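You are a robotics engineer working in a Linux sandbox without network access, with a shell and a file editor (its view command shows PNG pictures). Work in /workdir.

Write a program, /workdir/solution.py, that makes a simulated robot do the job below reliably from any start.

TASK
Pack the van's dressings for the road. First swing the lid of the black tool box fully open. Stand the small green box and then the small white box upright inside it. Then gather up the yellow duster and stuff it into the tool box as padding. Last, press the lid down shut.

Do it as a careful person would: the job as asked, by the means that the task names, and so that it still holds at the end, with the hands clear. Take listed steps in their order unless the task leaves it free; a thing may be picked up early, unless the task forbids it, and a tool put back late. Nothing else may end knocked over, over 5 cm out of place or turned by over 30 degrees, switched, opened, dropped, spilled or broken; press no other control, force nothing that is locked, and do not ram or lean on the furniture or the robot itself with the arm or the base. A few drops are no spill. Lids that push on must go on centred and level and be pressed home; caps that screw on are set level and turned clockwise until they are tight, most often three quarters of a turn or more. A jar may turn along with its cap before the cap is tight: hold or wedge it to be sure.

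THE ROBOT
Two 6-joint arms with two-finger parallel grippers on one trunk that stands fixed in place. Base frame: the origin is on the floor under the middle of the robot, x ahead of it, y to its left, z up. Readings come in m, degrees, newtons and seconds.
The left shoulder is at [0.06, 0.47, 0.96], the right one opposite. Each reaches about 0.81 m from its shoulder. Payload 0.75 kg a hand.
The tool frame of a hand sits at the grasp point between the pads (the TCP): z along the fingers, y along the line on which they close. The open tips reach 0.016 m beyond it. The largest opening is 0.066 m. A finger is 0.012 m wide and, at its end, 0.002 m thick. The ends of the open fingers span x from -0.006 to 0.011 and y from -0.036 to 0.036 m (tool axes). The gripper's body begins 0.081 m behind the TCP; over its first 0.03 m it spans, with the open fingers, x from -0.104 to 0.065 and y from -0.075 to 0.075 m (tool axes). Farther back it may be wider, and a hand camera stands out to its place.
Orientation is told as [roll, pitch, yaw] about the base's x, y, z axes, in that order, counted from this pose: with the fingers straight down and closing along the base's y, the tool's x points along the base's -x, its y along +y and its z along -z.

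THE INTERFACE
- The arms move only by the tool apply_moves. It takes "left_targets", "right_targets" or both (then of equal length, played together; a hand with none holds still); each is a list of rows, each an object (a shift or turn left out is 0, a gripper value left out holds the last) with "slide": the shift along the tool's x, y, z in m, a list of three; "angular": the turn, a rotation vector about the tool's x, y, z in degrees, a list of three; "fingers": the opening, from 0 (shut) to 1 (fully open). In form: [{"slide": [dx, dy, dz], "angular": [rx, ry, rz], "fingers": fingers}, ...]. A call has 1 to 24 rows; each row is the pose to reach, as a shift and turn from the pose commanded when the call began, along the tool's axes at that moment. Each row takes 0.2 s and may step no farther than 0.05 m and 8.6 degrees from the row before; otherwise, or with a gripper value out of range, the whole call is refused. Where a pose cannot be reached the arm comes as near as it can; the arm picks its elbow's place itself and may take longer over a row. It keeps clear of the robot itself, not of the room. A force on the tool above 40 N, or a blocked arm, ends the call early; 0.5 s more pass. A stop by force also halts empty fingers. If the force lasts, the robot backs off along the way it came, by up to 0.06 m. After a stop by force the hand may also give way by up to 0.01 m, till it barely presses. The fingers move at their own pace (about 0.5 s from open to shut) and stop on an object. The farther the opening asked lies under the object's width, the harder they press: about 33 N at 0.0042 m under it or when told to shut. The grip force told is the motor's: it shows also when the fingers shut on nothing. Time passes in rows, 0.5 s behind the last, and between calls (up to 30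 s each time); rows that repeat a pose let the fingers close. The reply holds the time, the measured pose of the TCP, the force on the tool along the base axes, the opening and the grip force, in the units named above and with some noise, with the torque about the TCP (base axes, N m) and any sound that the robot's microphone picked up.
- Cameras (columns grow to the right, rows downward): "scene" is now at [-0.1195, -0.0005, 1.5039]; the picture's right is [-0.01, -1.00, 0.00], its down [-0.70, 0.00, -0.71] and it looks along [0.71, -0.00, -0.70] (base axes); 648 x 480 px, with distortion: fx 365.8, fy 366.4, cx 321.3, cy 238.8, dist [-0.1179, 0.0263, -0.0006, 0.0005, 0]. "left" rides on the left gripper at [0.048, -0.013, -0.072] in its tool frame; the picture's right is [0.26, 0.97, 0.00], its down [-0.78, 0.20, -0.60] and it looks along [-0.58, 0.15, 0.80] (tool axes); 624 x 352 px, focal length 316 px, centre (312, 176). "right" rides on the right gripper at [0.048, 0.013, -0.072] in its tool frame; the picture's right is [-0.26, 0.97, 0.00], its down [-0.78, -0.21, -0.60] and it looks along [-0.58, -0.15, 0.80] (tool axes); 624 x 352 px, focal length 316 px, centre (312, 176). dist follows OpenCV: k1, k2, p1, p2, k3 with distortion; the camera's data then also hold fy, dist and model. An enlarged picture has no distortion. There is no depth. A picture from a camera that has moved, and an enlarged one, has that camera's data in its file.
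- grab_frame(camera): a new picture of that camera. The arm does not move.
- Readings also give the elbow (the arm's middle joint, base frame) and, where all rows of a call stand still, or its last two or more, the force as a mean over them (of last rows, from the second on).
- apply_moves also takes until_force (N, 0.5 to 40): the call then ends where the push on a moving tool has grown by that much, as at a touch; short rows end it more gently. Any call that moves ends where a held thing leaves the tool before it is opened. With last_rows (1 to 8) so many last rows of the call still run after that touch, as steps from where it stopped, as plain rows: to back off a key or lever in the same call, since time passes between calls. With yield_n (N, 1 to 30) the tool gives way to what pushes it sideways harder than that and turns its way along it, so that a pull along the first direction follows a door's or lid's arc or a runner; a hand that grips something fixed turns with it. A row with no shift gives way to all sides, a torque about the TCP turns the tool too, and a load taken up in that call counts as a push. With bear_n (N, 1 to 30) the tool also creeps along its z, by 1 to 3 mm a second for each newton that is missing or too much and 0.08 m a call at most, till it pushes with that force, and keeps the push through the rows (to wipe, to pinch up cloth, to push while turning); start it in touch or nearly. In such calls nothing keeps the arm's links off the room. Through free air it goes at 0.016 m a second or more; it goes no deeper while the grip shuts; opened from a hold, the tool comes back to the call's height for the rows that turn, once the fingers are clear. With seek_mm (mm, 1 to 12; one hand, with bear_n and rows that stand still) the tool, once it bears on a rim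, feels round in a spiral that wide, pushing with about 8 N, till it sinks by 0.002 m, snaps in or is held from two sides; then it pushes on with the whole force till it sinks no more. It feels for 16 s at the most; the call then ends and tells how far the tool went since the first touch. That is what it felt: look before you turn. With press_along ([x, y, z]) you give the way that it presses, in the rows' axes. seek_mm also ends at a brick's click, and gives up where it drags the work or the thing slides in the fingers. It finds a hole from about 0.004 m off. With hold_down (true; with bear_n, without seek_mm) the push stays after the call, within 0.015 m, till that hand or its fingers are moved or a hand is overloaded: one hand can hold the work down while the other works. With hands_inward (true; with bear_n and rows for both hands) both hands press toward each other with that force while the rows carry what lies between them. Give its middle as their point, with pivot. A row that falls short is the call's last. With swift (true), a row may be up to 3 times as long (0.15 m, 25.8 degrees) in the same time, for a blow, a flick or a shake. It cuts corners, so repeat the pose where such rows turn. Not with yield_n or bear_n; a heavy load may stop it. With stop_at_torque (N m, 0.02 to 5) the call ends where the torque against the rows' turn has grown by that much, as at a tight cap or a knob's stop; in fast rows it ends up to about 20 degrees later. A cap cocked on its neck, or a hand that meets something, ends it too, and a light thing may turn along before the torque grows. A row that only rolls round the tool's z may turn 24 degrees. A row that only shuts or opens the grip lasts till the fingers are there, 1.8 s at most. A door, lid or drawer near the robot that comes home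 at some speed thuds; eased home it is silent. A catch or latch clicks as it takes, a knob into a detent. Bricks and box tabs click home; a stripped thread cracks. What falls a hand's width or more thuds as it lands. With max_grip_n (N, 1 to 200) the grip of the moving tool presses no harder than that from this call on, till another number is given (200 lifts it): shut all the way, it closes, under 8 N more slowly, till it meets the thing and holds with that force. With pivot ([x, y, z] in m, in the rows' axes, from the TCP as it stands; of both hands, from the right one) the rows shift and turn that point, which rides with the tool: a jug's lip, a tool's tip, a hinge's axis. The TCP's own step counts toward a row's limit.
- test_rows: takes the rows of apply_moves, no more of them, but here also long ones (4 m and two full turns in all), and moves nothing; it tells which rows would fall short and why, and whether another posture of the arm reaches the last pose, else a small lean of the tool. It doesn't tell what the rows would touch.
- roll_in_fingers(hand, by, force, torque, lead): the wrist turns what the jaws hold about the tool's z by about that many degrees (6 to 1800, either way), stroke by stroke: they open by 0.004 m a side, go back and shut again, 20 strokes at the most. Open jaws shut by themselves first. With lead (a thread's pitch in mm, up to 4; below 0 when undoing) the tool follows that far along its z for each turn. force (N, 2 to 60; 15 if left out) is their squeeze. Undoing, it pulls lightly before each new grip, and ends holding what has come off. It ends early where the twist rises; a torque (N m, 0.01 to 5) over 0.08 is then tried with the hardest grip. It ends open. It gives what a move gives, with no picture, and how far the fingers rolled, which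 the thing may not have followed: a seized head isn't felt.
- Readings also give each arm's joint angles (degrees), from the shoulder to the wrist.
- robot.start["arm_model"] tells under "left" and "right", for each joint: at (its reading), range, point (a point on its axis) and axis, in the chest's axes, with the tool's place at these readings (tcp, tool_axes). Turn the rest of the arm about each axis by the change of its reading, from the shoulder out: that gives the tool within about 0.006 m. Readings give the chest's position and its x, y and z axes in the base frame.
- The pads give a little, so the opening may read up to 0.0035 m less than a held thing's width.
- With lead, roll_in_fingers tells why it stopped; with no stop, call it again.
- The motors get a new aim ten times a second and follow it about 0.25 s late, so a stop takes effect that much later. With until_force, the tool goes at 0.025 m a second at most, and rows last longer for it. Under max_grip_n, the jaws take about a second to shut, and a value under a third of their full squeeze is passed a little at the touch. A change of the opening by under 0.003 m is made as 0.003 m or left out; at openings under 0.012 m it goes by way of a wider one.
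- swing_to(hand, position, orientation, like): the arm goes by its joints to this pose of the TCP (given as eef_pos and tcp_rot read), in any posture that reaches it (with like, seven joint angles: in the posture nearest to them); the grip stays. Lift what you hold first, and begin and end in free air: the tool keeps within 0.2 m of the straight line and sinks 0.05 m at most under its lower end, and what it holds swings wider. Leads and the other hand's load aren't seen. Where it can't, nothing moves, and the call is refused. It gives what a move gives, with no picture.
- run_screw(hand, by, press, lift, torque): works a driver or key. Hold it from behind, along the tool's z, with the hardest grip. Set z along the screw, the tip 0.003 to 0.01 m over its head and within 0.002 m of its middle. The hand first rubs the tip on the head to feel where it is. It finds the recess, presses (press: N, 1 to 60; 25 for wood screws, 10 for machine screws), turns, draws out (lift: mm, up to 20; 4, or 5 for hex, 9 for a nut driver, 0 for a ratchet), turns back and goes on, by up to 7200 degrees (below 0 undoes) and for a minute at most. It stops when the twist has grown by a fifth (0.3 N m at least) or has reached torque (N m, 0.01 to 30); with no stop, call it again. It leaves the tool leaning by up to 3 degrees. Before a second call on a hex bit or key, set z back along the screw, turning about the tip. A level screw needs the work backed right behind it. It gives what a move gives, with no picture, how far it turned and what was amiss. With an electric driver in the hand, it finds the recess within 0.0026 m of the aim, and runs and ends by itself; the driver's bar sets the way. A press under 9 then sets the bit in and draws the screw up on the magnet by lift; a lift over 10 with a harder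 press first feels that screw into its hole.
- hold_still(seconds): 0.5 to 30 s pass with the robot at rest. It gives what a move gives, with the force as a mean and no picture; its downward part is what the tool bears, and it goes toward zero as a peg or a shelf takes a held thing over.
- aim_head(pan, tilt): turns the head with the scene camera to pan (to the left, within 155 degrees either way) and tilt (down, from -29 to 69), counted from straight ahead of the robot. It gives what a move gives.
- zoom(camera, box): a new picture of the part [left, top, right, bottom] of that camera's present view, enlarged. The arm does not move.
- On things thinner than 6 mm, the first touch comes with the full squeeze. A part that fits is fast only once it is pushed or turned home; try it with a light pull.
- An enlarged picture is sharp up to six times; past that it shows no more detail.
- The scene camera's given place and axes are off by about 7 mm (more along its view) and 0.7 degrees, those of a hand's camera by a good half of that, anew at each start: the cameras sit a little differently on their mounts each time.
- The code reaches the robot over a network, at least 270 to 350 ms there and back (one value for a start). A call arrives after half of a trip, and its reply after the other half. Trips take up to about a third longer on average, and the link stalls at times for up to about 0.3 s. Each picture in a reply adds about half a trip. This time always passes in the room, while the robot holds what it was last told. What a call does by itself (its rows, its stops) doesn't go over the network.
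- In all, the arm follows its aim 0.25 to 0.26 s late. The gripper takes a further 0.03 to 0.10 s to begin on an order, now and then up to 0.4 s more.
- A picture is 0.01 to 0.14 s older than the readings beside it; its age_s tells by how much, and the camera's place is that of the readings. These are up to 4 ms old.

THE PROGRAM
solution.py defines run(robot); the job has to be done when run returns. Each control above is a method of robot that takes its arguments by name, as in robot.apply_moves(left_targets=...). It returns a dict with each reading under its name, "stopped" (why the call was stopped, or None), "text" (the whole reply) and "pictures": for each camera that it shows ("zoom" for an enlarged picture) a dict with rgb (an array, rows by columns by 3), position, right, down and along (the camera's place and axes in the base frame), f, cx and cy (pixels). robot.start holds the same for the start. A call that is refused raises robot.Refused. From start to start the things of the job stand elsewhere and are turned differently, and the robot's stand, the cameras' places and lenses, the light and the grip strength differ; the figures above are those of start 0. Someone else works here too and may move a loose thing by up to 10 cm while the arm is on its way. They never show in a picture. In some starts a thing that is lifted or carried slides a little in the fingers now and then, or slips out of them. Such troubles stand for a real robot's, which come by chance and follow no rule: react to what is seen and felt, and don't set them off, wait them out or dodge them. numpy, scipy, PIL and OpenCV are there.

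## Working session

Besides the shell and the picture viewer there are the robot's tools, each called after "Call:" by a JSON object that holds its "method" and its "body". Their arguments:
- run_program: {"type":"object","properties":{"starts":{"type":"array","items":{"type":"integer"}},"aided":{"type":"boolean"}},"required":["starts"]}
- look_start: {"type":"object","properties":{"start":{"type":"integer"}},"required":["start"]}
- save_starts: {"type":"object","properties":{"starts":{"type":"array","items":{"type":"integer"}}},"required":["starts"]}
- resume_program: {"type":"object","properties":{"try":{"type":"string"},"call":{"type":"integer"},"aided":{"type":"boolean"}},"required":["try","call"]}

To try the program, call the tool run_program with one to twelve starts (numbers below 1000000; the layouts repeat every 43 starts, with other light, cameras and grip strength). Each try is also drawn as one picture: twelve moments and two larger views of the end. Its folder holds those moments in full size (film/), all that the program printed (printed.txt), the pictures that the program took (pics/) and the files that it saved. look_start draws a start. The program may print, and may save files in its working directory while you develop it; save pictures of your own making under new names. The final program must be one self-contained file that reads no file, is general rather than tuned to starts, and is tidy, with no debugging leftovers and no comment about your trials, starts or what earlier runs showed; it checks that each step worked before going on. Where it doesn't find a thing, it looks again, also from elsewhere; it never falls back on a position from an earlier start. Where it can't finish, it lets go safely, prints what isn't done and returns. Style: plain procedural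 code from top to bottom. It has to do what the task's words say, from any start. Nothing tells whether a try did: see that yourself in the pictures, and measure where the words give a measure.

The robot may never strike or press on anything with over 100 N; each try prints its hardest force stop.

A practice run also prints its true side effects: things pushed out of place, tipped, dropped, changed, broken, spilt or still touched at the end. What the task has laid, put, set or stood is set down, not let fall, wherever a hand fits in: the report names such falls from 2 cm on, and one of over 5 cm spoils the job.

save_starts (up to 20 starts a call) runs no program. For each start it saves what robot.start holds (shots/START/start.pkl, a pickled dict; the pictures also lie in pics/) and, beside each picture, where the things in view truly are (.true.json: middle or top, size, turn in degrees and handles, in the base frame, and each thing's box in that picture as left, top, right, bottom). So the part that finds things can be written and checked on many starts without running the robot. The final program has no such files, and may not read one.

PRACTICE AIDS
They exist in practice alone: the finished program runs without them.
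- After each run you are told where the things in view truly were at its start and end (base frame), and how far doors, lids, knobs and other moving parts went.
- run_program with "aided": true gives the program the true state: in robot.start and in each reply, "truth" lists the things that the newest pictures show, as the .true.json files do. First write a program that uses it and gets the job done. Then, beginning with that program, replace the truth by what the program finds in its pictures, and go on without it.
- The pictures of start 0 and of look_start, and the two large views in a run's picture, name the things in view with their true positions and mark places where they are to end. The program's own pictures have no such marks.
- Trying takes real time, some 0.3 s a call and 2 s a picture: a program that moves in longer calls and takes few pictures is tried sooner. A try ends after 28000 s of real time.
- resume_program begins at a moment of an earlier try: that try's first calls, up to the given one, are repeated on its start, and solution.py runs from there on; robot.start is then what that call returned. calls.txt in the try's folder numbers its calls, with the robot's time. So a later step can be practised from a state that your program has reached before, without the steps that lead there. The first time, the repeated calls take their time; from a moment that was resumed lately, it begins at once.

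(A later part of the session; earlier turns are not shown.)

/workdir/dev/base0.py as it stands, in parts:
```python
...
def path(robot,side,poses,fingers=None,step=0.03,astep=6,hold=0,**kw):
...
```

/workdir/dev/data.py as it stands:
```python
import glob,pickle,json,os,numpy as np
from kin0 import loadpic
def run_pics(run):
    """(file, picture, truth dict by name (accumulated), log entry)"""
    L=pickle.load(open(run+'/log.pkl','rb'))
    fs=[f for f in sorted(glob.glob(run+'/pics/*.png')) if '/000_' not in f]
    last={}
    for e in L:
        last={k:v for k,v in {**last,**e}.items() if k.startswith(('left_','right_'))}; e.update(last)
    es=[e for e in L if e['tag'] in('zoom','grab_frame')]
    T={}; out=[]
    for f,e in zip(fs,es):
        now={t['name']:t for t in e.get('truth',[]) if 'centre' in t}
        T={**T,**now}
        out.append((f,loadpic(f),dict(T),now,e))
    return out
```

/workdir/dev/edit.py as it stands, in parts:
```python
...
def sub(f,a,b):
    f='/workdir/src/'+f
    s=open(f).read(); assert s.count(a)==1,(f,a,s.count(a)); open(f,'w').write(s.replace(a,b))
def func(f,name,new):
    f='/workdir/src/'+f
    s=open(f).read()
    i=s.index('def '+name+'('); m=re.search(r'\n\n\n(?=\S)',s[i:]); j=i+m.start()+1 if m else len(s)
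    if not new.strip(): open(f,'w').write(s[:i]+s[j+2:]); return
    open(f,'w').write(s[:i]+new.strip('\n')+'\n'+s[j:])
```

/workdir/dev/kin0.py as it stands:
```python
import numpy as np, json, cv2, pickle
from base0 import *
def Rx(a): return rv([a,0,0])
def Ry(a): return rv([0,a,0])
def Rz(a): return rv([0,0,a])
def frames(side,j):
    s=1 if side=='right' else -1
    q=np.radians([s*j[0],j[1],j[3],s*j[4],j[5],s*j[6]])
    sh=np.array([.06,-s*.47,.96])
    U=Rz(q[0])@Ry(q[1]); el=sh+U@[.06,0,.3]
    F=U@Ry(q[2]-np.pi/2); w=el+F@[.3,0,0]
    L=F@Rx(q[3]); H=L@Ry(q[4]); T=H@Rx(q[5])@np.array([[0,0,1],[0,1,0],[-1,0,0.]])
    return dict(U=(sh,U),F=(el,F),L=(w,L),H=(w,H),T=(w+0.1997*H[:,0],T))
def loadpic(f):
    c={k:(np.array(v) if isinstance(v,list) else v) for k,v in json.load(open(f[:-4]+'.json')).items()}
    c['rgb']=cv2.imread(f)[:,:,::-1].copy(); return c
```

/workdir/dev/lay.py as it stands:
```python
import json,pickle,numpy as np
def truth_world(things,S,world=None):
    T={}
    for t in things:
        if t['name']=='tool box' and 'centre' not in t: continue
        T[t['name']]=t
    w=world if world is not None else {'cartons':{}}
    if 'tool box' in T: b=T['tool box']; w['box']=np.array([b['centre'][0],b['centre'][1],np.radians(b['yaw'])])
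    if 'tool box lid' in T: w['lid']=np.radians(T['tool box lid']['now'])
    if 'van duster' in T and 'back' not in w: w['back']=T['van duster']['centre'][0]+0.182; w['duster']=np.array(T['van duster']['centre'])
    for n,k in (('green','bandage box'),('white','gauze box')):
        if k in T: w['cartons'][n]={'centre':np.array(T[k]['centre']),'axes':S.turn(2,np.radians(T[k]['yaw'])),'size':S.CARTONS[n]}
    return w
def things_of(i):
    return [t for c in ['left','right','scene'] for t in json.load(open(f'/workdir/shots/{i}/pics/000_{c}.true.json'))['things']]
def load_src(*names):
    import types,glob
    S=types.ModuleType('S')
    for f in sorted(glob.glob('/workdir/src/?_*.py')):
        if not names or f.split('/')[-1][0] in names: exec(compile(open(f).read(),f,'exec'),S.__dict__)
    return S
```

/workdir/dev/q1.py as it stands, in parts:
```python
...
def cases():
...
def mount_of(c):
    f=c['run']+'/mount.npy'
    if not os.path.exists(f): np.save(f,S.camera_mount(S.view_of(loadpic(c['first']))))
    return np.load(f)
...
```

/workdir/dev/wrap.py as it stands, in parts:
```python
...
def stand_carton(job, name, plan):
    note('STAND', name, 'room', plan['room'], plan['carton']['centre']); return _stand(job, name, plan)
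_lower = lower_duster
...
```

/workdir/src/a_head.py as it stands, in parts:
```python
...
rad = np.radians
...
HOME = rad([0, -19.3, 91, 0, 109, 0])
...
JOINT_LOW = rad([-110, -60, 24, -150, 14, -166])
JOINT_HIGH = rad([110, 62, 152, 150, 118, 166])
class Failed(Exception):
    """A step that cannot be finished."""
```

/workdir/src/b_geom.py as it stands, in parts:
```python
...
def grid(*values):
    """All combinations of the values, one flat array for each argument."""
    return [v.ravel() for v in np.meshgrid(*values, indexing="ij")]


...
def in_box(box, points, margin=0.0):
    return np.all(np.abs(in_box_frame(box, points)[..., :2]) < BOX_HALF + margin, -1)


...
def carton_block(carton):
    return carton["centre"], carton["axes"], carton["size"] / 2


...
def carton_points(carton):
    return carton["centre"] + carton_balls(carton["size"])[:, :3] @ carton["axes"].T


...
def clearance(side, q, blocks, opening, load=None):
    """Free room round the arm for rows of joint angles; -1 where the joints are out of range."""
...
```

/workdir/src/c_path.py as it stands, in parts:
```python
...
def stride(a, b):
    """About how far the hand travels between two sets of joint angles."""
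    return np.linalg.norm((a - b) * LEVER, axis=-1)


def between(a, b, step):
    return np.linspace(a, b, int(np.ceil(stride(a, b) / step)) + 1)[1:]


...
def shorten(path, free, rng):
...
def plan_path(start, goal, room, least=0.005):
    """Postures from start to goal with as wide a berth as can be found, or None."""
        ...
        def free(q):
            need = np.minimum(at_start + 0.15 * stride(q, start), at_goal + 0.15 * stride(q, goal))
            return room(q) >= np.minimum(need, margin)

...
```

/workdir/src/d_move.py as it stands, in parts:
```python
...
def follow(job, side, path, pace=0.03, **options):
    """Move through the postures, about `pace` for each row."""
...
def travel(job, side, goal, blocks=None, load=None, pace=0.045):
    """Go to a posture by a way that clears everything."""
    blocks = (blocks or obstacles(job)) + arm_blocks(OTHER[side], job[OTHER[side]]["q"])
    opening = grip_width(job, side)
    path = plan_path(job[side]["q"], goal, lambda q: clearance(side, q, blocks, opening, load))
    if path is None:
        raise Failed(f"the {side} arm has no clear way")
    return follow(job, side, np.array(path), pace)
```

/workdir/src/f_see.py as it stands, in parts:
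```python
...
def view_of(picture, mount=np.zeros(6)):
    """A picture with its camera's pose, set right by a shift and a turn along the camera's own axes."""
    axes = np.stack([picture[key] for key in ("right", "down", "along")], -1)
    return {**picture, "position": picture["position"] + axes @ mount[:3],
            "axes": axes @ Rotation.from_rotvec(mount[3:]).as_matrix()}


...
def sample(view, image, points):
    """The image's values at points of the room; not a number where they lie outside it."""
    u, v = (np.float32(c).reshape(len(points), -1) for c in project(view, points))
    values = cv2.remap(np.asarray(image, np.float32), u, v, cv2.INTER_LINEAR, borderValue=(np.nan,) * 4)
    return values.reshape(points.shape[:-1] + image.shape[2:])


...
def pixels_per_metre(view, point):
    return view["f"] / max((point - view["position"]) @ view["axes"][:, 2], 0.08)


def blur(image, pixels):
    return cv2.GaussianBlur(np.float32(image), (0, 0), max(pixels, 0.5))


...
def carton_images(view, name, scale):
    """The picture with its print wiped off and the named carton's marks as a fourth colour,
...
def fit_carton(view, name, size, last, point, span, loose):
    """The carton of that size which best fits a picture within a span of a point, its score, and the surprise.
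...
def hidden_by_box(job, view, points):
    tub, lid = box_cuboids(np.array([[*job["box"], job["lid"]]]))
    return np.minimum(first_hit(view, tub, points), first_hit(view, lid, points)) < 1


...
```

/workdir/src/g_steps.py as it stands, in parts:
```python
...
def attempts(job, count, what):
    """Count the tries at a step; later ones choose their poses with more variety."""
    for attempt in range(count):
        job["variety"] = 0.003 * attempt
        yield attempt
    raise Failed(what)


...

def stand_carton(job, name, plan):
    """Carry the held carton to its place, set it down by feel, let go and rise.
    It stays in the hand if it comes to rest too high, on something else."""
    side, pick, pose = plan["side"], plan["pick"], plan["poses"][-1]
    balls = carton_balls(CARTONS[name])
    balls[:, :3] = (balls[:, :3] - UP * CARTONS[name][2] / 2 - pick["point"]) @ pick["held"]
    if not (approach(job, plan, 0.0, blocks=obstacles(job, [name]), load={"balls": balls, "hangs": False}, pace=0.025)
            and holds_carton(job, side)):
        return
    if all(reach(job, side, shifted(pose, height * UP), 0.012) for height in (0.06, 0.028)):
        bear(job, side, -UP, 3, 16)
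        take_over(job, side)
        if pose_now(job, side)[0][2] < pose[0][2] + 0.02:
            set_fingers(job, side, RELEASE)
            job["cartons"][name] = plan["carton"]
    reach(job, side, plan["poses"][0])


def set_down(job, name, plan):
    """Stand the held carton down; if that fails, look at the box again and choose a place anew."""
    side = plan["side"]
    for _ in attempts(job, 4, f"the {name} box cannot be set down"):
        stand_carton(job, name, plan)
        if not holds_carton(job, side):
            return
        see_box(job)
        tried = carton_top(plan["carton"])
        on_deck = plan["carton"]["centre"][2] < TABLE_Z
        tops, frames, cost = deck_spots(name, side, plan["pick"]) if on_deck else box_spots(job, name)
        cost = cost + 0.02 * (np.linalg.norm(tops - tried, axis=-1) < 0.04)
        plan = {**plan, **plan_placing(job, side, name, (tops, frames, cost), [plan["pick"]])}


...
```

```bash
cd /workdir/dev && cat > k3.py <<'E'
import pickle,sys,time,numpy as np
from lay import *
P=pickle.load(open('/tmp/pa.pkl','rb'))+pickle.load(open('/tmp/pb.pkl','rb'))
for var in sys.argv[1:]:
    S=load_src('a','b','c')
    if var!='base': exec(open('var_%s.py'%var).read(),S.__dict__)
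    R=[]
    for i,name,kind,side,a,b,blocks,op,load in P:
        room=lambda q:S.clearance(side,q,blocks,op,load)
        if room(np.linspace(a,b,30)).min()>.012: continue
        for rep in range(2):
            a2=a+np.random.default_rng(rep).normal(size=6)*.004
            t=time.process_time(); path=S.plan_path(a2,b,room); t=time.process_time()-t
            if path is None: R.append((i,name,kind,-1,0,t)); continue
            d=np.vstack([S.between(x,y,.01) for x,y in zip(path,path[1:])]); far=(S.stride(d,a)>.1)&(S.stride(d,b)>.1)
            R.append((i,name,kind,room(d[far]).min() if far.any() else .04,sum(S.stride(x,y) for x,y in zip(path,path[1:])),t))
    m=np.array([r[3:] for r in R])
    print(var,len(R),'fail',(m[:,0]<0).sum(),'room pct',np.percentile(m[:,0],[2,5,10,25,50]).round(3),'len %.2f'%m[:,1].mean(),'t %.2f max %.1f'%(m[:,2].mean(),m[:,2].max()))
    print('   ',*['%d%s-%s:%d'%(r[0],r[1][0],r[2],r[3]*1e3) for r in R if r[3]<.014])
E
cat > var_via.py <<'E'
def grow_trees(start, goal, free, rng, tries):
    trees = [[[start]], [[goal]]]
    for i in range(tries):
        target = start + rng.uniform() * (goal - start)
        target[1:] += rng.uniform() * (HOME - target)[1:]
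        target = np.clip(target + rng.normal(size=6) * rad([18, 22, 22, 35, 28, 35]) * rng.uniform(0.3, 1.3), JOINT_LOW + 0.02, JOINT_HIGH - 0.02)
        ends = {}
        for k in (i % 2, 1 - i % 2):
            branch = trees[k][np.argmin(stride(np.array([b[-1] for b in trees[k]]), target))]
            steps = between(branch[-1], target, 0.012)
            passed = int(np.cumprod(free(steps)).sum())
            if passed == 0:
                break
            trees[k] += [branch + [steps[n]] for n in range(passed - 1, -1, -6)]
            ends[k] = branch + [steps[passed - 1]]
            target = steps[passed - 1]
            if len(ends) == 2 and passed == len(steps):
                return ends[0] + ends[1][-2::-1]
    return None
E
export OMP_NUM_THREADS=1 OPENBLAS_NUM_THREADS=1; (python3 k3.py base & python3 k3.py via; wait)
```

```text
via 506 fail 4 room pct [0.009 0.02  0.03  0.04  0.041] len 0.88 t 0.43 max 6.1
    0d-carry:13 0d-carry:12 6g-carry:12 6g-carry:12 25g-peek:6 25g-peek:6 25g-carry:12 25g-carry:13 25w-peek:13 25w-peek:13 25w-carry:5 25w-carry:5 31g-peek:6 31g-peek:6 31g-carry:-1000 31g-carry:-1000 31w-peek:9 31w-peek:9 31w-carry:-1000 31w-carry:-1000
base 506 fail 4 room pct [0.012 0.022 0.03  0.04  0.041] len 0.83 t 0.49 max 5.3
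    25g-peek:12 25g-peek:12 25g-carry:11 25g-carry:12 25w-peek:5 25w-peek:5 25w-carry:12 31g-carry:6 31g-carry:5 31g-peek:-1000 31g-peek:-1000 31g-carry:-1000 31g-carry:-1000 31w-peek:7 31w-peek:6
```

```bash
cd /workdir/dev && cat > k4.py <<'E'
import pickle,sys,time,numpy as np
from lay import *
P=pickle.load(open('/tmp/pa.pkl','rb'))+pickle.load(open('/tmp/pb.pkl','rb'))
S=load_src('a','b','c')
np.set_printoptions(linewidth=200,suppress=True)
for i,name,kind,side,a,b,blocks,op,load in P:
    if i not in(25,31) or name!='green': continue
    room=lambda q:S.clearance(side,q,blocks,op,load)
    r=room(np.linspace(a,b,30))
    print(i,name,kind,side,np.degrees(a).round(),np.degrees(b).round(),r.min().round(3),r[[0,-1]].round(3))
    if r.min()>0: continue
    rng=np.random.default_rng(0); 
    for t in np.linspace(.1,.9,9):
        q=rng.uniform(S.JOINT_LOW,S.JOINT_HIGH,(6000,6)); q[:,0]=a[0]+t*(b[0]-a[0]); q[:,3:6:2]*=.5; rr=room(q); k=rr.argmax()
        print('    waist %d free%.3f'%(np.degrees(q[0,0]),(rr>.02).mean()),rr[k].round(3),np.degrees(q[k]).round(),np.degrees(np.median(q[rr>.02],0)).round())
    if kind=='carry': break
E
python3 k4.py
```

```text
25 green peek right [  0. -19.  91.   0. 109.   0.] [ 30. -28. 130.   0.  79.  12.] 0.036 [0.102 0.036]
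25 green carry right [ 28. -19. 127.   0.  72.  10.] [ 88.   4. 100.   0.  76.  88.] -0.006 [0.038 0.032]
    waist 34 free0.434 0.234 [ 34. -12.  24.   6.  25.  -0.] [ 34. -32.  79.   1.  71.   2.]
    waist 40 free0.442 0.237 [ 40. -13.  31. -60.  14.  22.] [ 40. -31.  76.   2.  69.  -1.]
    waist 46 free0.464 0.235 [ 46. -17.  32. -36.  29.  16.] [ 46. -31.  73.   1.  66.  -1.]
    waist 52 free0.475 0.234 [ 52. -18.  24. -50.  54.  18.] [ 52. -30.  71.   3.  67.  -2.]
    waist 58 free0.468 0.234 [ 58. -18.  25. -31.  58.  27.] [ 58. -30.  72.   1.  65.  -2.]
    waist 64 free0.478 0.235 [ 64. -17.  25. -37.  58.  46.] [ 64. -30.  72.   0.  65.   2.]
    waist 70 free0.464 0.234 [ 70. -16.  24. -64.  16. -21.] [ 70. -30.  72.  -0.  65.   1.]
    waist 76 free0.454 0.235 [ 76. -16.  25. -54.  58.  73.] [ 76. -30.  72.  -8.  63.   0.]
    waist 82 free0.431 0.233 [ 82. -19.  25. -21.  15.  48.] [ 82. -31.  73.  -9.  64.  -2.]
```

```bash
cd /workdir/dev && sed -i 's/if r.min()>0: continue/if r.min()>-.01: continue/; /kind==.carry.: break/d; s/np.linspace(.1,.9,9)/np.linspace(.15,.85,5)/' k4.py && python3 k4.py
```

```text
25 green peek right [  0. -19.  91.   0. 109.   0.] [ 30. -28. 130.   0.  79.  12.] 0.036 [0.102 0.036]
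25 green carry right [ 28. -19. 127.   0.  72.  10.] [ 88.   4. 100.   0.  76.  88.] -0.006 [0.038 0.032]
25 green home right [ 88.   4. 100.   0.  76.  88.] [  0. -19.  91.   0. 109.   0.] -0.001 [0.032 0.102]
25 green peek left [  0. -19.  91.   0. 109.   0.] [-91.  53.  27.  -0. 100. -91.] -0.051 [0.116 0.012]
    waist -13 free0.487 0.24 [-14.  -8.  28. -66.  17.  47.] [-14. -28.  86.  -1.  71.   1.]
    waist -29 free0.519 0.238 [-30. -12.  25. -34.  15. -20.] [-30. -27.  81.  -1.  69.   0.]
    waist -45 free0.576 0.238 [-46.  -9.  27.  37.  19. -66.] [-46. -23.  73.  -4.  65.  -1.]
    waist -61 free0.541 0.236 [-61. -16.  29.  44.  52.   9.] [-61. -27.  73.   4.  67.  -1.]
    waist -77 free0.484 0.237 [-77. -13.  25.  63.  71. -34.] [-77. -29.  75.   2.  64.  -3.]
25 green carry left [-89.  51.  35.  -0.  94. -89.] [-57.  13.  79.   0.  89. 140.] -0.052 [0.024 0.026]
    waist -84 free0.422 0.232 [-84. -20.  26.  38.  87.  32.] [-84. -32.  73.  10.  66.   1.]
    waist -78 free0.450 0.233 [-78. -16.  28.  64.  52. -22.] [-78. -30.  72.   6.  64.   0.]
    waist -72 free0.476 0.234 [-73. -18.  26.  49.  18. -15.] [-73. -28.  71.   3.  63.  -1.]
    waist -67 free0.484 0.234 [-67. -18.  25.  43.  14. -14.] [-67. -29.  71.   5.  66.  -1.]
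    waist -61 free0.509 0.234 [-62. -18.  27.  40.  29.   9.] [-62. -26.  72.   5.  65.  -2.]
25 green home left [-57.  13.  79.   0.  89. 140.] [  0. -19.  91.   0. 109.   0.] 0.037 [0.053 0.116]
31 green peek right [  0. -19.  91.   0. 109.   0.] [ 19.  22.  77.  -7. 111.   3.] 0.013 [0.102 0.013]
31 green carry right [ 18.  20.  85.  -7. 105.   2.] [ 76. -12. 123.  27.  49. 121.] -0.053 [0.006 0.025]
    waist 26 free0.359 0.238 [ 27. -12.  24.   6.  25.  -0.] [ 27. -35.  71.  -1.  72.   1.]
    waist 36 free0.376 0.238 [ 37. -12.  24.   6.  29.  45.] [ 37. -34.  68.   5.  69.  -2.]
    waist 46 free0.412 0.235 [ 47. -17.  32. -36.  29.  16.] [ 47. -32.  66.   5.  66.   0.]
    waist 57 free0.429 0.234 [ 57. -18.  25. -59.  21. -21.] [ 57. -32.  66.   4.  66.  -1.]
    waist 67 free0.426 0.234 [ 67. -18.  25. -31.  58.  27.] [ 67. -31.  66.   1.  64.  -4.]
31 green home right [ 76. -12. 123.  27.  49. 121.] [  0. -19.  91.   0. 109.   0.] -0.033 [0.025 0.102]
    waist 64 free0.453 0.233 [ 64. -19.  26. -34.  81.  78.] [ 64. -30.  68.   2.  66.   1.]
    waist 51 free0.445 0.235 [ 51. -16.  25. -25. 112. -39.] [ 51. -31.  66.   3.  65.  -1.]
    waist 37 free0.419 0.236 [ 38. -15.  27. -12.  47.  -9.] [ 38. -33.  69.   1.  66.  -0.]
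    waist 24 free0.410 0.236 [ 25. -13.  27.  62.  15.  19.] [ 25. -34.  72.   0.  68.   1.]
    waist 11 free0.429 0.238 [ 11. -11.  28.  60.  47.  58.] [ 11. -32.  81.  -4.  69.  -2.]
31 green peek left [  0. -19.  91.   0. 109.   0.] [-91.  42.  48.  -0.  90. -31.] -0.048 [0.116 0.012]
    waist -13 free0.491 0.24 [-14.  -8.  28. -66.  17.  47.] [-14. -28.  86.  -2.  71.   1.]
    waist -29 free0.531 0.238 [-29. -12.  25. -34.  15. -20.] [-29. -26.  82.  -2.  69.   0.]
    waist -45 free0.598 0.239 [-45.  -9.  27.  37.  19. -66.] [-45. -22.  75.  -4.  66.  -2.]
    waist -61 free0.576 0.236 [-61. -16.  29.  44.  52.   9.] [-61. -25.  73.   5.  67.  -1.]
    waist -76 free0.493 0.237 [-77. -13.  25.  63.  71. -34.] [-77. -28.  76.   4.  64.  -3.]
31 green carry left [-89.  51.  35.  -0.  94. -29.] [-57.  24.  62.   0.  94. 161.] -0.05 [0.027 0.026]
    waist -84 free0.424 0.232 [-84. -20.  26.  38.  87.  32.] [-84. -32.  73.  11.  67.   1.]
    waist -78 free0.455 0.233 [-78. -16.  28.  64.  52. -22.] [-78. -30.  73.   7.  64.   0.]
    waist -72 free0.485 0.234 [-73. -18.  26.  49.  18. -15.] [-73. -28.  72.   5.  64.  -1.]
    waist -67 free0.503 0.234 [-67. -18.  25.  43.  14. -14.] [-67. -28.  72.   8.  66.  -2.]
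    waist -61 free0.534 0.234 [-62. -18.  27.  40.  29.   9.] [-62. -25.  72.   5.  65.  -3.]
31 green home left [-57.  24.  62.   0.  94. 161.] [  0. -19.  91.   0. 109.   0.] 0.039 [0.053 0.116]
```

```bash
cd /workdir/dev && python3 - <<'E'
s=open('var_via.py').read()
a=s.index("        target = start +"); b=s.index("        ends = {}")
open('var_box.py','w').write(s[:a]+'''        target = start + np.clip(rng.uniform(-0.3, 1.3, 6), 0, 1) * (goal - start)
        target += rng.uniform(0, 1.4) * rng.normal(size=6) * rad([18, 22, 22, 35, 28, 35])
        target = np.clip(target, JOINT_LOW + 0.02, JOINT_HIGH - 0.02)
'''+s[b:])
open('var_mix.py','w').write(s[:a]+'''        target = start + rng.uniform() * (goal - start) if i % 4 < 2 else trees[i % 2][rng.integers(len(trees[i % 2]))][-1]
        target = target + rng.uniform(0.2, 1.3) * rng.normal(size=6) * rad([18, 22, 22, 35, 28, 35])
        target = np.clip(target, JOINT_LOW + 0.02, JOINT_HIGH - 0.02)
'''+s[b:])
E
export OMP_NUM_THREADS=1 OPENBLAS_NUM_THREADS=1; (python3 k3.py box & python3 k3.py mix; wait)
```

```text
mix 506 fail 5 room pct [0.011 0.028 0.03  0.04  0.041] len 0.87 t 0.38 max 3.3
    6g-carry:13 25g-peek:8 25g-peek:10 25g-carry:-1000 25g-carry:-1000 25w-peek:-1000 25w-peek:12 25w-carry:8 31g-peek:-1000 31g-peek:-1000 31g-carry:13 31g-carry:13 31w-peek:5 31w-peek:6 31w-carry:5
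box 506 fail 3 room pct [0.011 0.019 0.028 0.04  0.041] len 0.86 t 0.44 max 4.3
    36w-carry:12 5g-peek:-1000 5g-peek:-1000 15g-carry:12 15g-carry:12 25g-peek:12 25g-peek:12 25g-carry:5 25g-carry:-1000 25w-carry:5 25w-peek:12 25w-peek:8 25w-carry:10 25w-carry:10 31g-peek:6 31g-peek:12 31g-carry:4 31g-carry:6 31w-peek:12 31w-peek:12
```

```bash
cd /workdir/dev && python3 - <<'E'
tail='''
def plan_path(start, goal, room, rng=None):
    rng = np.random.default_rng(int(abs(start[0])*1e7))
    at_start, at_goal = room(np.array([start, goal])) - 0.003
    for margin, tries in ((0.04, 200), (0.028, 300), (0.019, 500), (0.012, 1000), (0.005, 1500), (-0.002, 1500)):
        def free(q):
            need = np.minimum(at_start + 0.15 * stride(q, start), at_goal + 0.15 * stride(q, goal))
            return room(q) >= np.minimum(need, margin)

        if stride(start, goal) < 0.005 or free(between(start, goal, 0.012)).all():
            return [start, goal]
        path = grow_trees(start, goal, free, rng, tries)
        if path is not None:
            return shorten(path, free, rng)
    return None
'''
open('var_more.py','w').write(tail)
open('var_boxmore.py','w').write(open('var_box.py').read()+tail)
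E
export OMP_NUM_THREADS=1 OPENBLAS_NUM_THREADS=1; (python3 k3.py more & python3 k3.py boxmore; wait)
```

```text
more 506 fail 3 room pct [0.013 0.02  0.029 0.04  0.041] len 0.86 t 0.41 max 5.5
    5g-peek:-1000 7w-home:-1000 7w-home:-1000 25g-peek:13 25g-carry:12 25g-carry:13 25w-peek:12 31g-peek:12 31g-peek:12 31g-carry:12 31g-carry:12 31w-peek:12 31w-peek:12 31w-carry:12
boxmore 506 fail 0 room pct [0.014 0.021 0.029 0.04  0.041] len 0.88 t 0.41 max 5.0
    2g-carry:12 25g-peek:11 25g-carry:5 25w-peek:12 25w-carry:13 31g-peek:12 31g-peek:5 31g-carry:4 31g-carry:5 31w-carry:13 31w-peek:12
```

```bash
cd /workdir/dev && cat > k5.py <<'E'
import pickle,sys,time,numpy as np
from lay import *
P=pickle.load(open('/tmp/pa.pkl','rb'))+pickle.load(open('/tmp/pb.pkl','rb'))
S=load_src('a','b','c')
np.set_printoptions(linewidth=220,suppress=True)
for i,name,kind,side,a,b,blocks,op,load in P:
    if (i,name[0],kind) not in((5,'g','peek'),(7,'w','home')): continue
    room=lambda q:S.clearance(side,q,blocks,op,load)
    r=room(np.linspace(a,b,30))
    print(i,name,kind,side,np.degrees(a).round(1),np.degrees(b).round(1),(r*1e3).round().astype(int))
E
python3 k5.py
```

```text
5 green peek right [  0.  -19.3  91.    0.  109.    0. ] [  24.    34.1   55.6   11.6   99.9 -128.9] [  152   142   133   125   118   112   107   103   100    97    96    95    96    97    99    96    87    79    72    65    60    56    54    54 -1000 -1000 -1000 -1000 -1000    36]
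5 green peek left [  0.  -19.3  91.    0.  109.    0. ] [-88.6  12.1  94.1   0.4  88.7   1.3] [139 125 110  95  80  64  48  31  15  -2 -17 -25 -35 -32 -36 -34 -39 -52 -41 -43 -48 -27  -9  -9  -7  12  32  52  43  23]
7 white home right [  50.2   24.9   57.2   -0.    97.9 -144.8] [  0.  -19.3  91.    0.  109.    0. ] [   56    67    78    70    65    64 -1000 -1000    77    82    85    85    88    95   103   115   124   126   130   135   133   129   127   126   127   129   132   137   144   152]
```

```bash
cd /workdir/dev && cat > e1.py <<'E'
from edit import *
func('c_path.py','plan_path','''
def plan_path(start, goal, room, rng):
    """Postures from start to goal with as wide a berth as can be found, or None."""
    at_start, at_goal = room(np.array([start, goal])) - 0.003
    for margin, tries in ((0.04, 200), (0.028, 300), (0.019, 500), (0.012, 1000), (0.005, 1500), (-0.002, 1500)):
        def free(q):
            need = np.minimum(at_start + 0.15 * stride(q, start), at_goal + 0.15 * stride(q, goal))
            return room(q) >= np.minimum(need, margin)

        if stride(start, goal) < 0.005 or free(between(start, goal, 0.012)).all():
            return [start, goal]
        path = grow_trees(start, goal, free, rng, tries)
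        if path is not None:
            return shorten(path, free, rng)
    return None
''')
sub('d_move.py','''lambda q: clearance(side, q, blocks, opening, load))
    if path is None:
        raise Failed(f"the {side} arm has no clear way")
    return follow(job, side, np.array(path), pace)''','''lambda q: clearance(side, q, blocks, opening, load), job["random"])
    return path is not None and follow(job, side, np.array(path), pace)''')
sub('d_move.py','''"""Go to a posture by a way that clears everything."""''','''"""Go to a posture by a way that clears everything. False if there is none, or the arm is stopped."""''')
sub('g_steps.py','def stand_carton(job, name, plan):','def stand_carton(job, name, plan, leeway):')
sub('g_steps.py','It stays in the hand if it comes to rest too high, on something else.','It stays in the hand if it comes to rest too high by more than the leeway, as on something else.')
sub('g_steps.py','< pose[0][2] + 0.02:','< pose[0][2] + leeway:')
sub('g_steps.py','''    """Stand the held carton down; if that fails, look at the box again and choose a place anew."""
    side = plan["side"]
    for _ in attempts(job, 4, f"the {name} box cannot be set down"):
        stand_carton(job, name, plan)''','''    """Stand the held carton down; if that fails, look at the box again and choose a place anew.
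    One that rests high in more than one place has only slid down in the fingers."""
    side = plan["side"]
    for attempt in attempts(job, 5, f"the {name} box cannot be set down"):
        stand_carton(job, name, plan, 0.04 if attempt else 0.02)''')
E
cp -r ../src ../src_old5; python3 e1.py; sed -i 's/def stand_carton(job, name, plan):/def stand_carton(job, name, plan, *a):/; s/return _stand(job, name, plan)/return _stand(job, name, plan, *a)/' wrap.py; cat q1.py m5.py m1.py | head -90
```

```text
from lay import *
from data import *
import re,sys,time
S=load_src()
def cases():
    out=[]
    for run in sorted(glob.glob('/workdir/runs/0[12]*_*')):
        if not os.path.exists(run+'/log.pkl') or int(run.split("/")[-1][:3])<14: continue
        L=pickle.load(open(run+'/log.pkl','rb'))
        fs=[f for f in sorted(glob.glob(run+'/pics/*.png')) if '/000_' not in f]
        idx=[i for i,e in enumerate(L) if e['tag'] in('zoom','grab_frame')]
        T={}; Ts=[]
        for e in L:
            T={**T,**{t['name']:t for t in e.get('truth',[]) if 'centre' in t}}; Ts.append(T)
        if not Ts[-1]: continue
        for f,i in zip(fs,idx):
            if i+1>=len(L): continue
            m=[n for n in L[i+1]['note'] if re.match('fit (green|white) up',n)]
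            if not m: continue
            name=m[0].split()[1]
            out.append(dict(run=run,f=f,name=name,hand=L[i]['tag']!='zoom',world=L[i]['world'],T=Ts[i],note=m[0],first=fs[0]))
    return out
def mount_of(c):
    f=c['run']+'/mount.npy'
    if not os.path.exists(f): np.save(f,S.camera_mount(S.view_of(loadpic(c['first']))))
    return np.load(f)
def yaw(k): return np.degrees(np.arctan2(k['axes'][1,1],k['axes'][0,1]))
def err(k,t):
    d=(k['centre']-t['centre'])@t['axes']*1e3
    return '[%3d %3d %3d] %3d'%(*d,(yaw(k)-yaw(t)+90)%180-90)
if __name__=='__main__':
    _f=S.fit_carton; sc=[]
    def fc(*a):
        r=_f(*a); sc.append('%.2f'%r[1]); return r
    S.fit_carton=fc
    for c in cases():
        if sys.argv[1]=='hand' and not c['hand'] or sys.argv[1]=='zoom' and c['hand']: continue
        t=truth_world(c['T'].values(),S)['cartons'].get(c['name'])
        if t is None: continue
        job=pickle.loads(pickle.dumps(c['world'])); last=job['cartons'].get(c['name'])
        if last is not None and (last['size'][2]<.05 or np.linalg.norm(last['centre']-t['centre'])>.03): last={**t,'centre':t['centre']+[.004,-.004,0]}; job['cartons'][c['name']]=last
        v=S.view_of(loadpic(c['f']),mount_of(c)*(not c['hand']))
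        ray=v['axes'][:,2]; P=v['position']+ray*(0.92-v['position'][2])/ray[2]
        point=last['centre'] if c['hand'] and last is not None else t['centre']+[.02,.03,0] if c['hand'] else P
        if not c['hand'] and np.abs(P-t['centre'])[:2].max()>.2: continue
        sc.clear(); t0=time.process_time(); ok=S.measure_carton(job,c['name'],v,point,c['hand'])
        el=np.degrees(np.arcsin(-(t['centre']-v['position'])[2]/np.linalg.norm(t['centre']-v['position'])))
        k=job['cartons'].get(c['name'])
        print(c['run'][-11:],c['f'][-13:-4].split('/')[-1],c['name'],'el%2d'%el,'prior',err(last,t) if last else '      -      ','->',(err(k,t)+(' LYING' if k['axes'][2,2]<.9 else '')) if ok else 'no',*sc,'%.1fs'%(time.process_time()-t0),flush=True)
import q1,m1,sys,pickle,numpy as np
from data import loadpic
from lay import truth_world
S=m1.S
def allcases():
    out=[dict(id=d['id'],name=d['name'],view=d['view'],true=d['true'],last=d['last'],side=d['pick']['side']) for d in m1.data()]
    for c in q1.cases():
        if not c['hand']: continue
        t=truth_world(c['T'].values(),S)['cartons'].get(c['name'])
        if t is None or c['T']['bandage box' if c['name']=='green' else 'gauze box'].get('tilt',0)>5: continue
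        last=c['world']['cartons'].get(c['name'])
        if last is not None and (last['axes'][2,2]<.9 or last['size'][2]<.05): last=None
        out.append(dict(id=c['run'].split('/')[-1]+'/'+c['f'].split('/')[-1][:3],name=c['name'],view=S.view_of(loadpic(c['f'])),true=t,last=last,side='left' if 'left' in c['f'] else 'right'))
    return out
def tool_of(v,side):
    s=1 if side=='left' else -1
    A=np.array([[.26*s,.97,0],[-.78,.205*s,-.6],[-.58,.15*s,.8]]).T; u,_,w=np.linalg.svd(A); A=u@w
    R=v['axes']@A.T; return v['position']-R@[.048,-.013*s,-.072],R
if __name__=='__main__':
    R=[]
    for d in allcases()[int(sys.argv[1])::2]:
        if m1.inview(d)<.9: continue
        t=d['true']; k,s,db=S.fit_carton(d['view'],d['name'],t['size'],None,t['centre'],.03,True)
        p,ax=tool_of(d['view'],d['side'])
        R.append(dict(id=d['id'],side=d['side'],s=s,e=k['centre']-t['centre'],ax=ax,q=S.joints_for(d['side'],p,ax),dist=np.linalg.norm(t['centre']-p),dy=(m1.yaw(k)-m1.yaw(t)+90)%180-90))
    pickle.dump(R,open('/tmp/n%s.pkl'%sys.argv[1],'wb'))
from lay import *
import glob,sys,time,cv2
S=load_src()
def yaw(k): return np.degrees(np.arctan2(k['axes'][1,1],k['axes'][0,1]))
def data():
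    out=[]
    for f in sorted(glob.glob('/workdir/runs/*/moved.pkl')):
        for i,d in enumerate(pickle.load(open(f,'rb'))): d['id']=f.split('/')[-2][4:]+'/%d'%i; out.append(d)
    return out
def inview(d):
    u,v=S.project(d['view'],S.carton_points(d['true'])); return ((u>0)&(u<624)&(v>0)&(v<352)).mean()
if __name__=='__main__':
    part=int(sys.argv[1]); R=[]
    for d in data()[part::2]:
        k,s,db=S.fit_carton(d['view'],d['name'],S.CARTONS[d['name']],d['last'],d['last']['centre'],.15,True)
```

```bash
cd /workdir/dev && cat > n1.py <<'E'
# posture data: fits for both shapes, kept with the view for later
from q1 import *
R=[]
for c in cases()[int(sys.argv[1])::2]:
    tt=c['T'].get('bandage box' if c['name']=='green' else 'gauze box')
    if tt is None: continue
    t=truth_world(c['T'].values(),S)['cartons'].get(c['name'])
    job=c['world']; last=job['cartons'].get(c['name'])
    if last is not None and (last['size'][2]<.05 or last['axes'][2,2]<.9): last=None
    v=S.view_of(loadpic(c['f']),mount_of(c)*(not c['hand']))
    if c['hand']: P=(last or t)['centre']
    else: ray=v['axes']@[(324-v['cx'])/v['f'],(240-v['cy'])/v['f'],1]; P=v['position']+ray*(0.92-v['position'][2])/ray[2]
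    k,s,db=S.fit_carton(v,c['name'],t['size'],last,P,.15 if c['hand'] else .24,c['hand'])
    if s-db<.4 or np.linalg.norm((k['centre']-t['centre'])[:2])>.035: continue
    if not c['hand'] and S.hidden_by_box(job,v,S.carton_points(k)[None]).mean()>.5: continue
    k2,s2,_=S.fit_carton(v,c['name'],t['size'][::-1],None,k['centre'],.05,c['hand'])
    R.append(dict(id=c['run'].split('/')[-1].replace('start','')+'/'+c['f'].split('/')[-1][:3],f=c['f'],view={a:b for a,b in v.items() if a!='rgb'},hand=c['hand'],name=c['name'],k=k,s=s,db=db,k2=k2,s2=s2,tilt=tt.get('tilt',0),inbox=S.in_box(job['box'],t['centre'])))
pickle.dump(R,open('/tmp/post%s.pkl'%sys.argv[1],'wb'))
E
export OMP_NUM_THREADS=1 OPENBLAS_NUM_THREADS=1; time (python3 n1.py 0 & python3 n1.py 1; wait)
```

```text
real	9m2.028s
user	17m12.798s
sys	0m33.436s
```

```bash
cd /workdir/dev && ls -la /tmp/post*.pkl && grep -n "leeway\|tries in" ../src/*.py | cut -c1-150 && cat > n2.py <<'E'
import pickle,numpy as np,cv2,sys
from lay import *
from data import loadpic
S=load_src()
R=pickle.load(open('/tmp/post0.pkl','rb'))+pickle.load(open('/tmp/post1.pkl','rb'))
def print_bias(view,name,carton):
    centre,axes,half=S.carton_block(carton)
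    plain=S.carton_images(view,name,S.pixels_per_metre(view,centre))[0]
    eye=(view['position']-centre)@axes
    spots=np.stack(S.grid(*[np.linspace(-.8,.8,12)]*2),-1)
    bias=np.zeros(3); total=1e-6
    for i in range(3):
        face=np.insert(spots,i,np.sign(eye[i]),axis=1)
        facing=max(abs(eye[i])-half[i],0)/np.linalg.norm(eye)/half[i]
        v=S.sample(view,plain,centre+(face*half)@axes.T)
        seen=(v[:,1]>-1.7)|(v[:,3]>.5)
        if seen.sum()<10: continue
        m=v[seen,3]
        bias+=facing*((m-m.mean())@np.sign(face[seen]))/len(face); total+=facing*np.abs(m-m.mean()).sum()/len(face)
    return bias/total
if __name__=='__main__':
    for r in R:
        v={**r['view'],'rgb':loadpic(r['f'])['rgb']}
        r['M']=print_bias(v,r['name'],r['k']); r['M2']=print_bias(v,r['name'],r['k2'])
    pickle.dump(R,open('/tmp/post.pkl','wb'))
E
python3 n2.py && cat > n3.py <<'E'
import pickle,numpy as np
R=pickle.load(open('/tmp/post.pkl','rb')); np.set_printoptions(precision=2,suppress=True,linewidth=200)
pc=[0,1,5,50,95,99,100]
for n in('green','white'):
  for h in(False,True):
    U=[r for r in R if r['name']==n and r['hand']==h and r['tilt']<10 and r['s']-r['db']>.55]; Y=[r for r in R if r['name']==n and r['hand']==h and r['tilt']>60]
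    print(n,'hand' if h else 'head',len(U),len(Y))
    print('  shape lying-up',np.percentile([r['s2']-r['s'] for r in U],pc))
    print('  |Mx|',np.percentile([abs(r['M'][0]) for r in U],pc),'Mz',np.percentile([r['M'][2] for r in U],pc))
    f=lambda r:abs(r['M'][0])-np.hypot(r['M'][1],max(r['M'][2],0))
    print('  f',np.percentile([f(r) for r in U],pc),*['%s:%.2f'%(r['id'],f(r)) for r in sorted(U,key=f)[-4:]])
    for r in Y: print('     lying',r['id'],r['M'],'f %.2f'%f(r),'s %.2f %.2f'%(r['s'],r['s2']))
E
python3 n3.py
```

```text
-rw-r--r-- 1 agent agent 256937 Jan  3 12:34 /tmp/post0.pkl
-rw-r--r-- 1 agent agent 253111 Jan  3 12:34 /tmp/post1.pkl
../src/c_path.py:50:    for margin, tries in ((0.04, 200), (0.028, 300), (0.019, 500), (0.012, 1000), (0.005, 1500), (-0.002, 1500)):
../src/g_steps.py:154:def stand_carton(job, name, plan, leeway):
../src/g_steps.py:156:    It stays in the hand if it comes to rest too high by more than the leeway, as on something else."""
../src/g_steps.py:166:        if pose_now(job, side)[0][2] < pose[0][2] + leeway:
green head 127 2
  shape lying-up [-0.06 -0.05 -0.04 -0.01  0.02  0.03  0.04]
  |Mx| [0.   0.   0.01 0.08 0.16 0.18 0.18] Mz [0.15 0.19 0.23 0.46 0.53 0.56 0.56]
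  f [-0.6  -0.6  -0.55 -0.5  -0.38 -0.34 -0.32] 024_154/052:-0.36 020_51/022:-0.34 023_144/052:-0.34 014_44/085:-0.32
     lying 024_152/043 [ 0.46 -0.02 -0.08] f 0.44 s 0.79 0.78
     lying 024_152/076 [0.73 0.12 0.04] f 0.60 s 0.93 0.92
green hand 137 3
  shape lying-up [-0.06 -0.03 -0.01 -0.    0.03  0.08  0.09]
  |Mx| [0.   0.   0.01 0.1  0.26 0.52 0.54] Mz [-0.   -0.    0.    0.18  0.7   0.81  0.83]
  f [-0.84 -0.82 -0.72 -0.49 -0.19  0.1   0.12] 024_158/029:-0.11 024_157/031:0.09 019_43/054:0.11 020_86/062:0.12
     lying 024_152/049 [0.76 0.09 0.  ] f 0.67 s 0.91 0.90
     lying 024_152/080 [0.88 0.07 0.  ] f 0.82 s 0.95 0.95
     lying 024_152/111 [0.81 0.14 0.01] f 0.67 s 0.94 0.95
white head 140 0
  shape lying-up [-0.28 -0.24 -0.2  -0.1  -0.    0.02  0.03]
  |Mx| [0.   0.   0.   0.02 0.08 0.13 0.16] Mz [-0.1  -0.09 -0.01  0.07  0.16  0.18  0.2 ]
  f [-0.3  -0.29 -0.2  -0.11 -0.03  0.03  0.06] 023_143/023:-0.01 023_138/025:-0.01 021_48/116:0.05 020_51/118:0.06
white hand 111 2
  shape lying-up [-0.14 -0.12 -0.1  -0.03  0.04  0.07  0.08]
  |Mx| [0.   0.   0.   0.04 0.12 0.14 0.22] Mz [-0.16 -0.13 -0.1   0.04  0.21  0.31  0.45]
  f [-0.46 -0.44 -0.34 -0.18  0.01  0.04  0.16] 019_73/089:0.04 023_136/083:0.04 021_48/122:0.04 021_92/126:0.16
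     lying 021_69/091 [-0.23  0.14 -0.01] f 0.09 s 0.74 0.76
     lying 019_43/083 [ 0.27 -0.02 -0.  ] f 0.25 s 0.70 0.68
```

```bash
cd /workdir/dev && cat > n2.py <<'E'
import pickle,numpy as np,cv2,sys
from lay import *
from data import loadpic
S=load_src()
R=pickle.load(open('/tmp/post0.pkl','rb'))+pickle.load(open('/tmp/post1.pkl','rb'))
def print_bias(view,name,carton):
    centre,axes,half=S.carton_block(carton)
    scale=S.pixels_per_metre(view,centre)
    plain=S.blur(S.carton_images(view,name,scale)[0],.0015*scale)
    eye=(view['position']-centre)@axes
    spots=np.stack(S.grid(*[np.linspace(-.75,.75,16)]*2),-1)
    bias=np.zeros(3); bands=np.zeros(3); total=1e-6
    for i in range(3):
        face=np.insert(spots,i,np.sign(eye[i]),axis=1)
        facing=max(abs(eye[i])-half[i],0)/np.linalg.norm(eye)/half[i]
        v=S.sample(view,plain,centre+(face*half)@axes.T)
        seen=(v[:,1]>-1.7)|(v[:,3]>.5)
        if seen.sum()<10: continue
        m=np.where(seen,v[:,3]-v[seen,3].mean(),0)
        bias+=facing*(m@face)/len(face); total+=facing*m.std()
        m=m.reshape(16,16)
        bands+=facing*np.insert([m.mean(1).std(),m.mean(0).std()],i,0)
    return bands/total,bias/total
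if __name__=='__main__':
    for r in R:
        v={**r['view'],'rgb':loadpic(r['f'])['rgb']}
        r['M'],r['B']=print_bias(v,r['name'],r['k']); r['M2'],r['B2']=print_bias(v,r['name'],r['k2'])
    pickle.dump(R,open('/tmp/post.pkl','wb'))
E
python3 n2.py && sed -i "s/f=lambda r:.*/f=lambda r:r['M'][0]-r['M'][1]-r['M'][2]/; s/r\['M'\],'f/r['M'],r['M2'],r['B2'],'f/" n3.py && python3 n3.py; python3 -c "
import cv2,pickle,numpy as np
R=pickle.load(open('/tmp/post.pkl','rb')); f=lambda r:r['M'][0]-r['M'][1]-r['M'][2]
W=[r for r in R if r['name']=='white' and r['s']-r['db']>.55]
sel=[r for r in W if r['tilt']>60]+sorted([r for r in W if r['tilt']<10],key=f)[-4:]
ims=[cv2.putText(cv2.resize(cv2.imread(r['f']),(480,290)),r['id']+' t%d'%r['tilt'],(4,16),0,.6,(0,0,255),2) for r in sel]
cv2.imwrite('/tmp/s.jpg',np.vstack([np.hstack(ims[i:i+2]) for i in range(0,6,2)]))"
```

```text
green head 127 2
  shape lying-up [-0.06 -0.05 -0.04 -0.01  0.02  0.03  0.04]
  |Mx| [0.07 0.08 0.09 0.14 0.2  0.24 0.3 ] Mz [0.19 0.24 0.27 0.56 0.67 0.7  0.7 ]
  f [-0.95 -0.93 -0.91 -0.83 -0.72 -0.64 -0.53] 021_83/053:-0.70 023_145/048:-0.67 024_150/053:-0.63 021_92/092:-0.53
     lying 024_152/043 [0.92 0.03 0.09] [0.92 0.03 0.09] [ 0.16  0.01 -0.04] f 0.81 s 0.79 0.78
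     lying 024_152/076 [0.83 0.21 0.06] [0.82 0.21 0.07] [-0.3  -0.06  0.03] f 0.56 s 0.93 0.92
green hand 137 3
  shape lying-up [-0.06 -0.03 -0.01 -0.    0.03  0.08  0.09]
  |Mx| [0.   0.   0.02 0.18 0.38 0.56 0.66] Mz [0.   0.   0.   0.22 0.93 0.96 0.96]
  f [-1.1  -1.07 -1.04 -0.74 -0.32  0.11  0.2 ] 024_157/031:-0.04 020_86/062:0.11 019_43/054:0.12 021_92/036:0.20
     lying 024_152/049 [0.95 0.13 0.  ] [0.94 0.13 0.  ] [ 0.34  0.06 -0.  ] f 0.82 s 0.91 0.90
     lying 024_152/080 [0.94 0.13 0.01] [0.94 0.13 0.  ] [-0.36 -0.06  0.  ] f 0.80 s 0.95 0.95
     lying 024_152/111 [0.89 0.16 0.02] [0.89 0.17 0.02] [0.33 0.06 0.01] f 0.71 s 0.94 0.95
white head 140 0
  shape lying-up [-0.28 -0.24 -0.2  -0.1  -0.    0.02  0.03]
  |Mx| [0.06 0.07 0.07 0.11 0.22 0.24 0.33] Mz [0.17 0.22 0.25 0.56 0.67 0.69 0.7 ]
  f [-0.95 -0.95 -0.94 -0.87 -0.64 -0.6  -0.36] 024_151/119:-0.61 021_48/116:-0.61 021_77/084:-0.59 023_138/025:-0.36
white hand 111 2
  shape lying-up [-0.14 -0.12 -0.1  -0.03  0.04  0.07  0.08]
  |Mx| [0.   0.02 0.04 0.15 0.27 0.32 0.38] Mz [0.   0.   0.01 0.25 0.7  0.81 0.93]
  f [-1.09 -1.02 -0.99 -0.74 -0.54 -0.43 -0.27] 024_151/122:-0.47 021_69/064:-0.45 024_161/127:-0.43 021_92/126:-0.27
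     lying 021_69/091 [0.71 0.29 0.12] [0.91 0.08 0.  ] [-0.08  0.    0.  ] f 0.30 s 0.74 0.76
     lying 019_43/083 [0.81 0.19 0.  ] [0.85 0.2  0.  ] [ 0.12 -0.07 -0.  ] f 0.62 s 0.70 0.68
```

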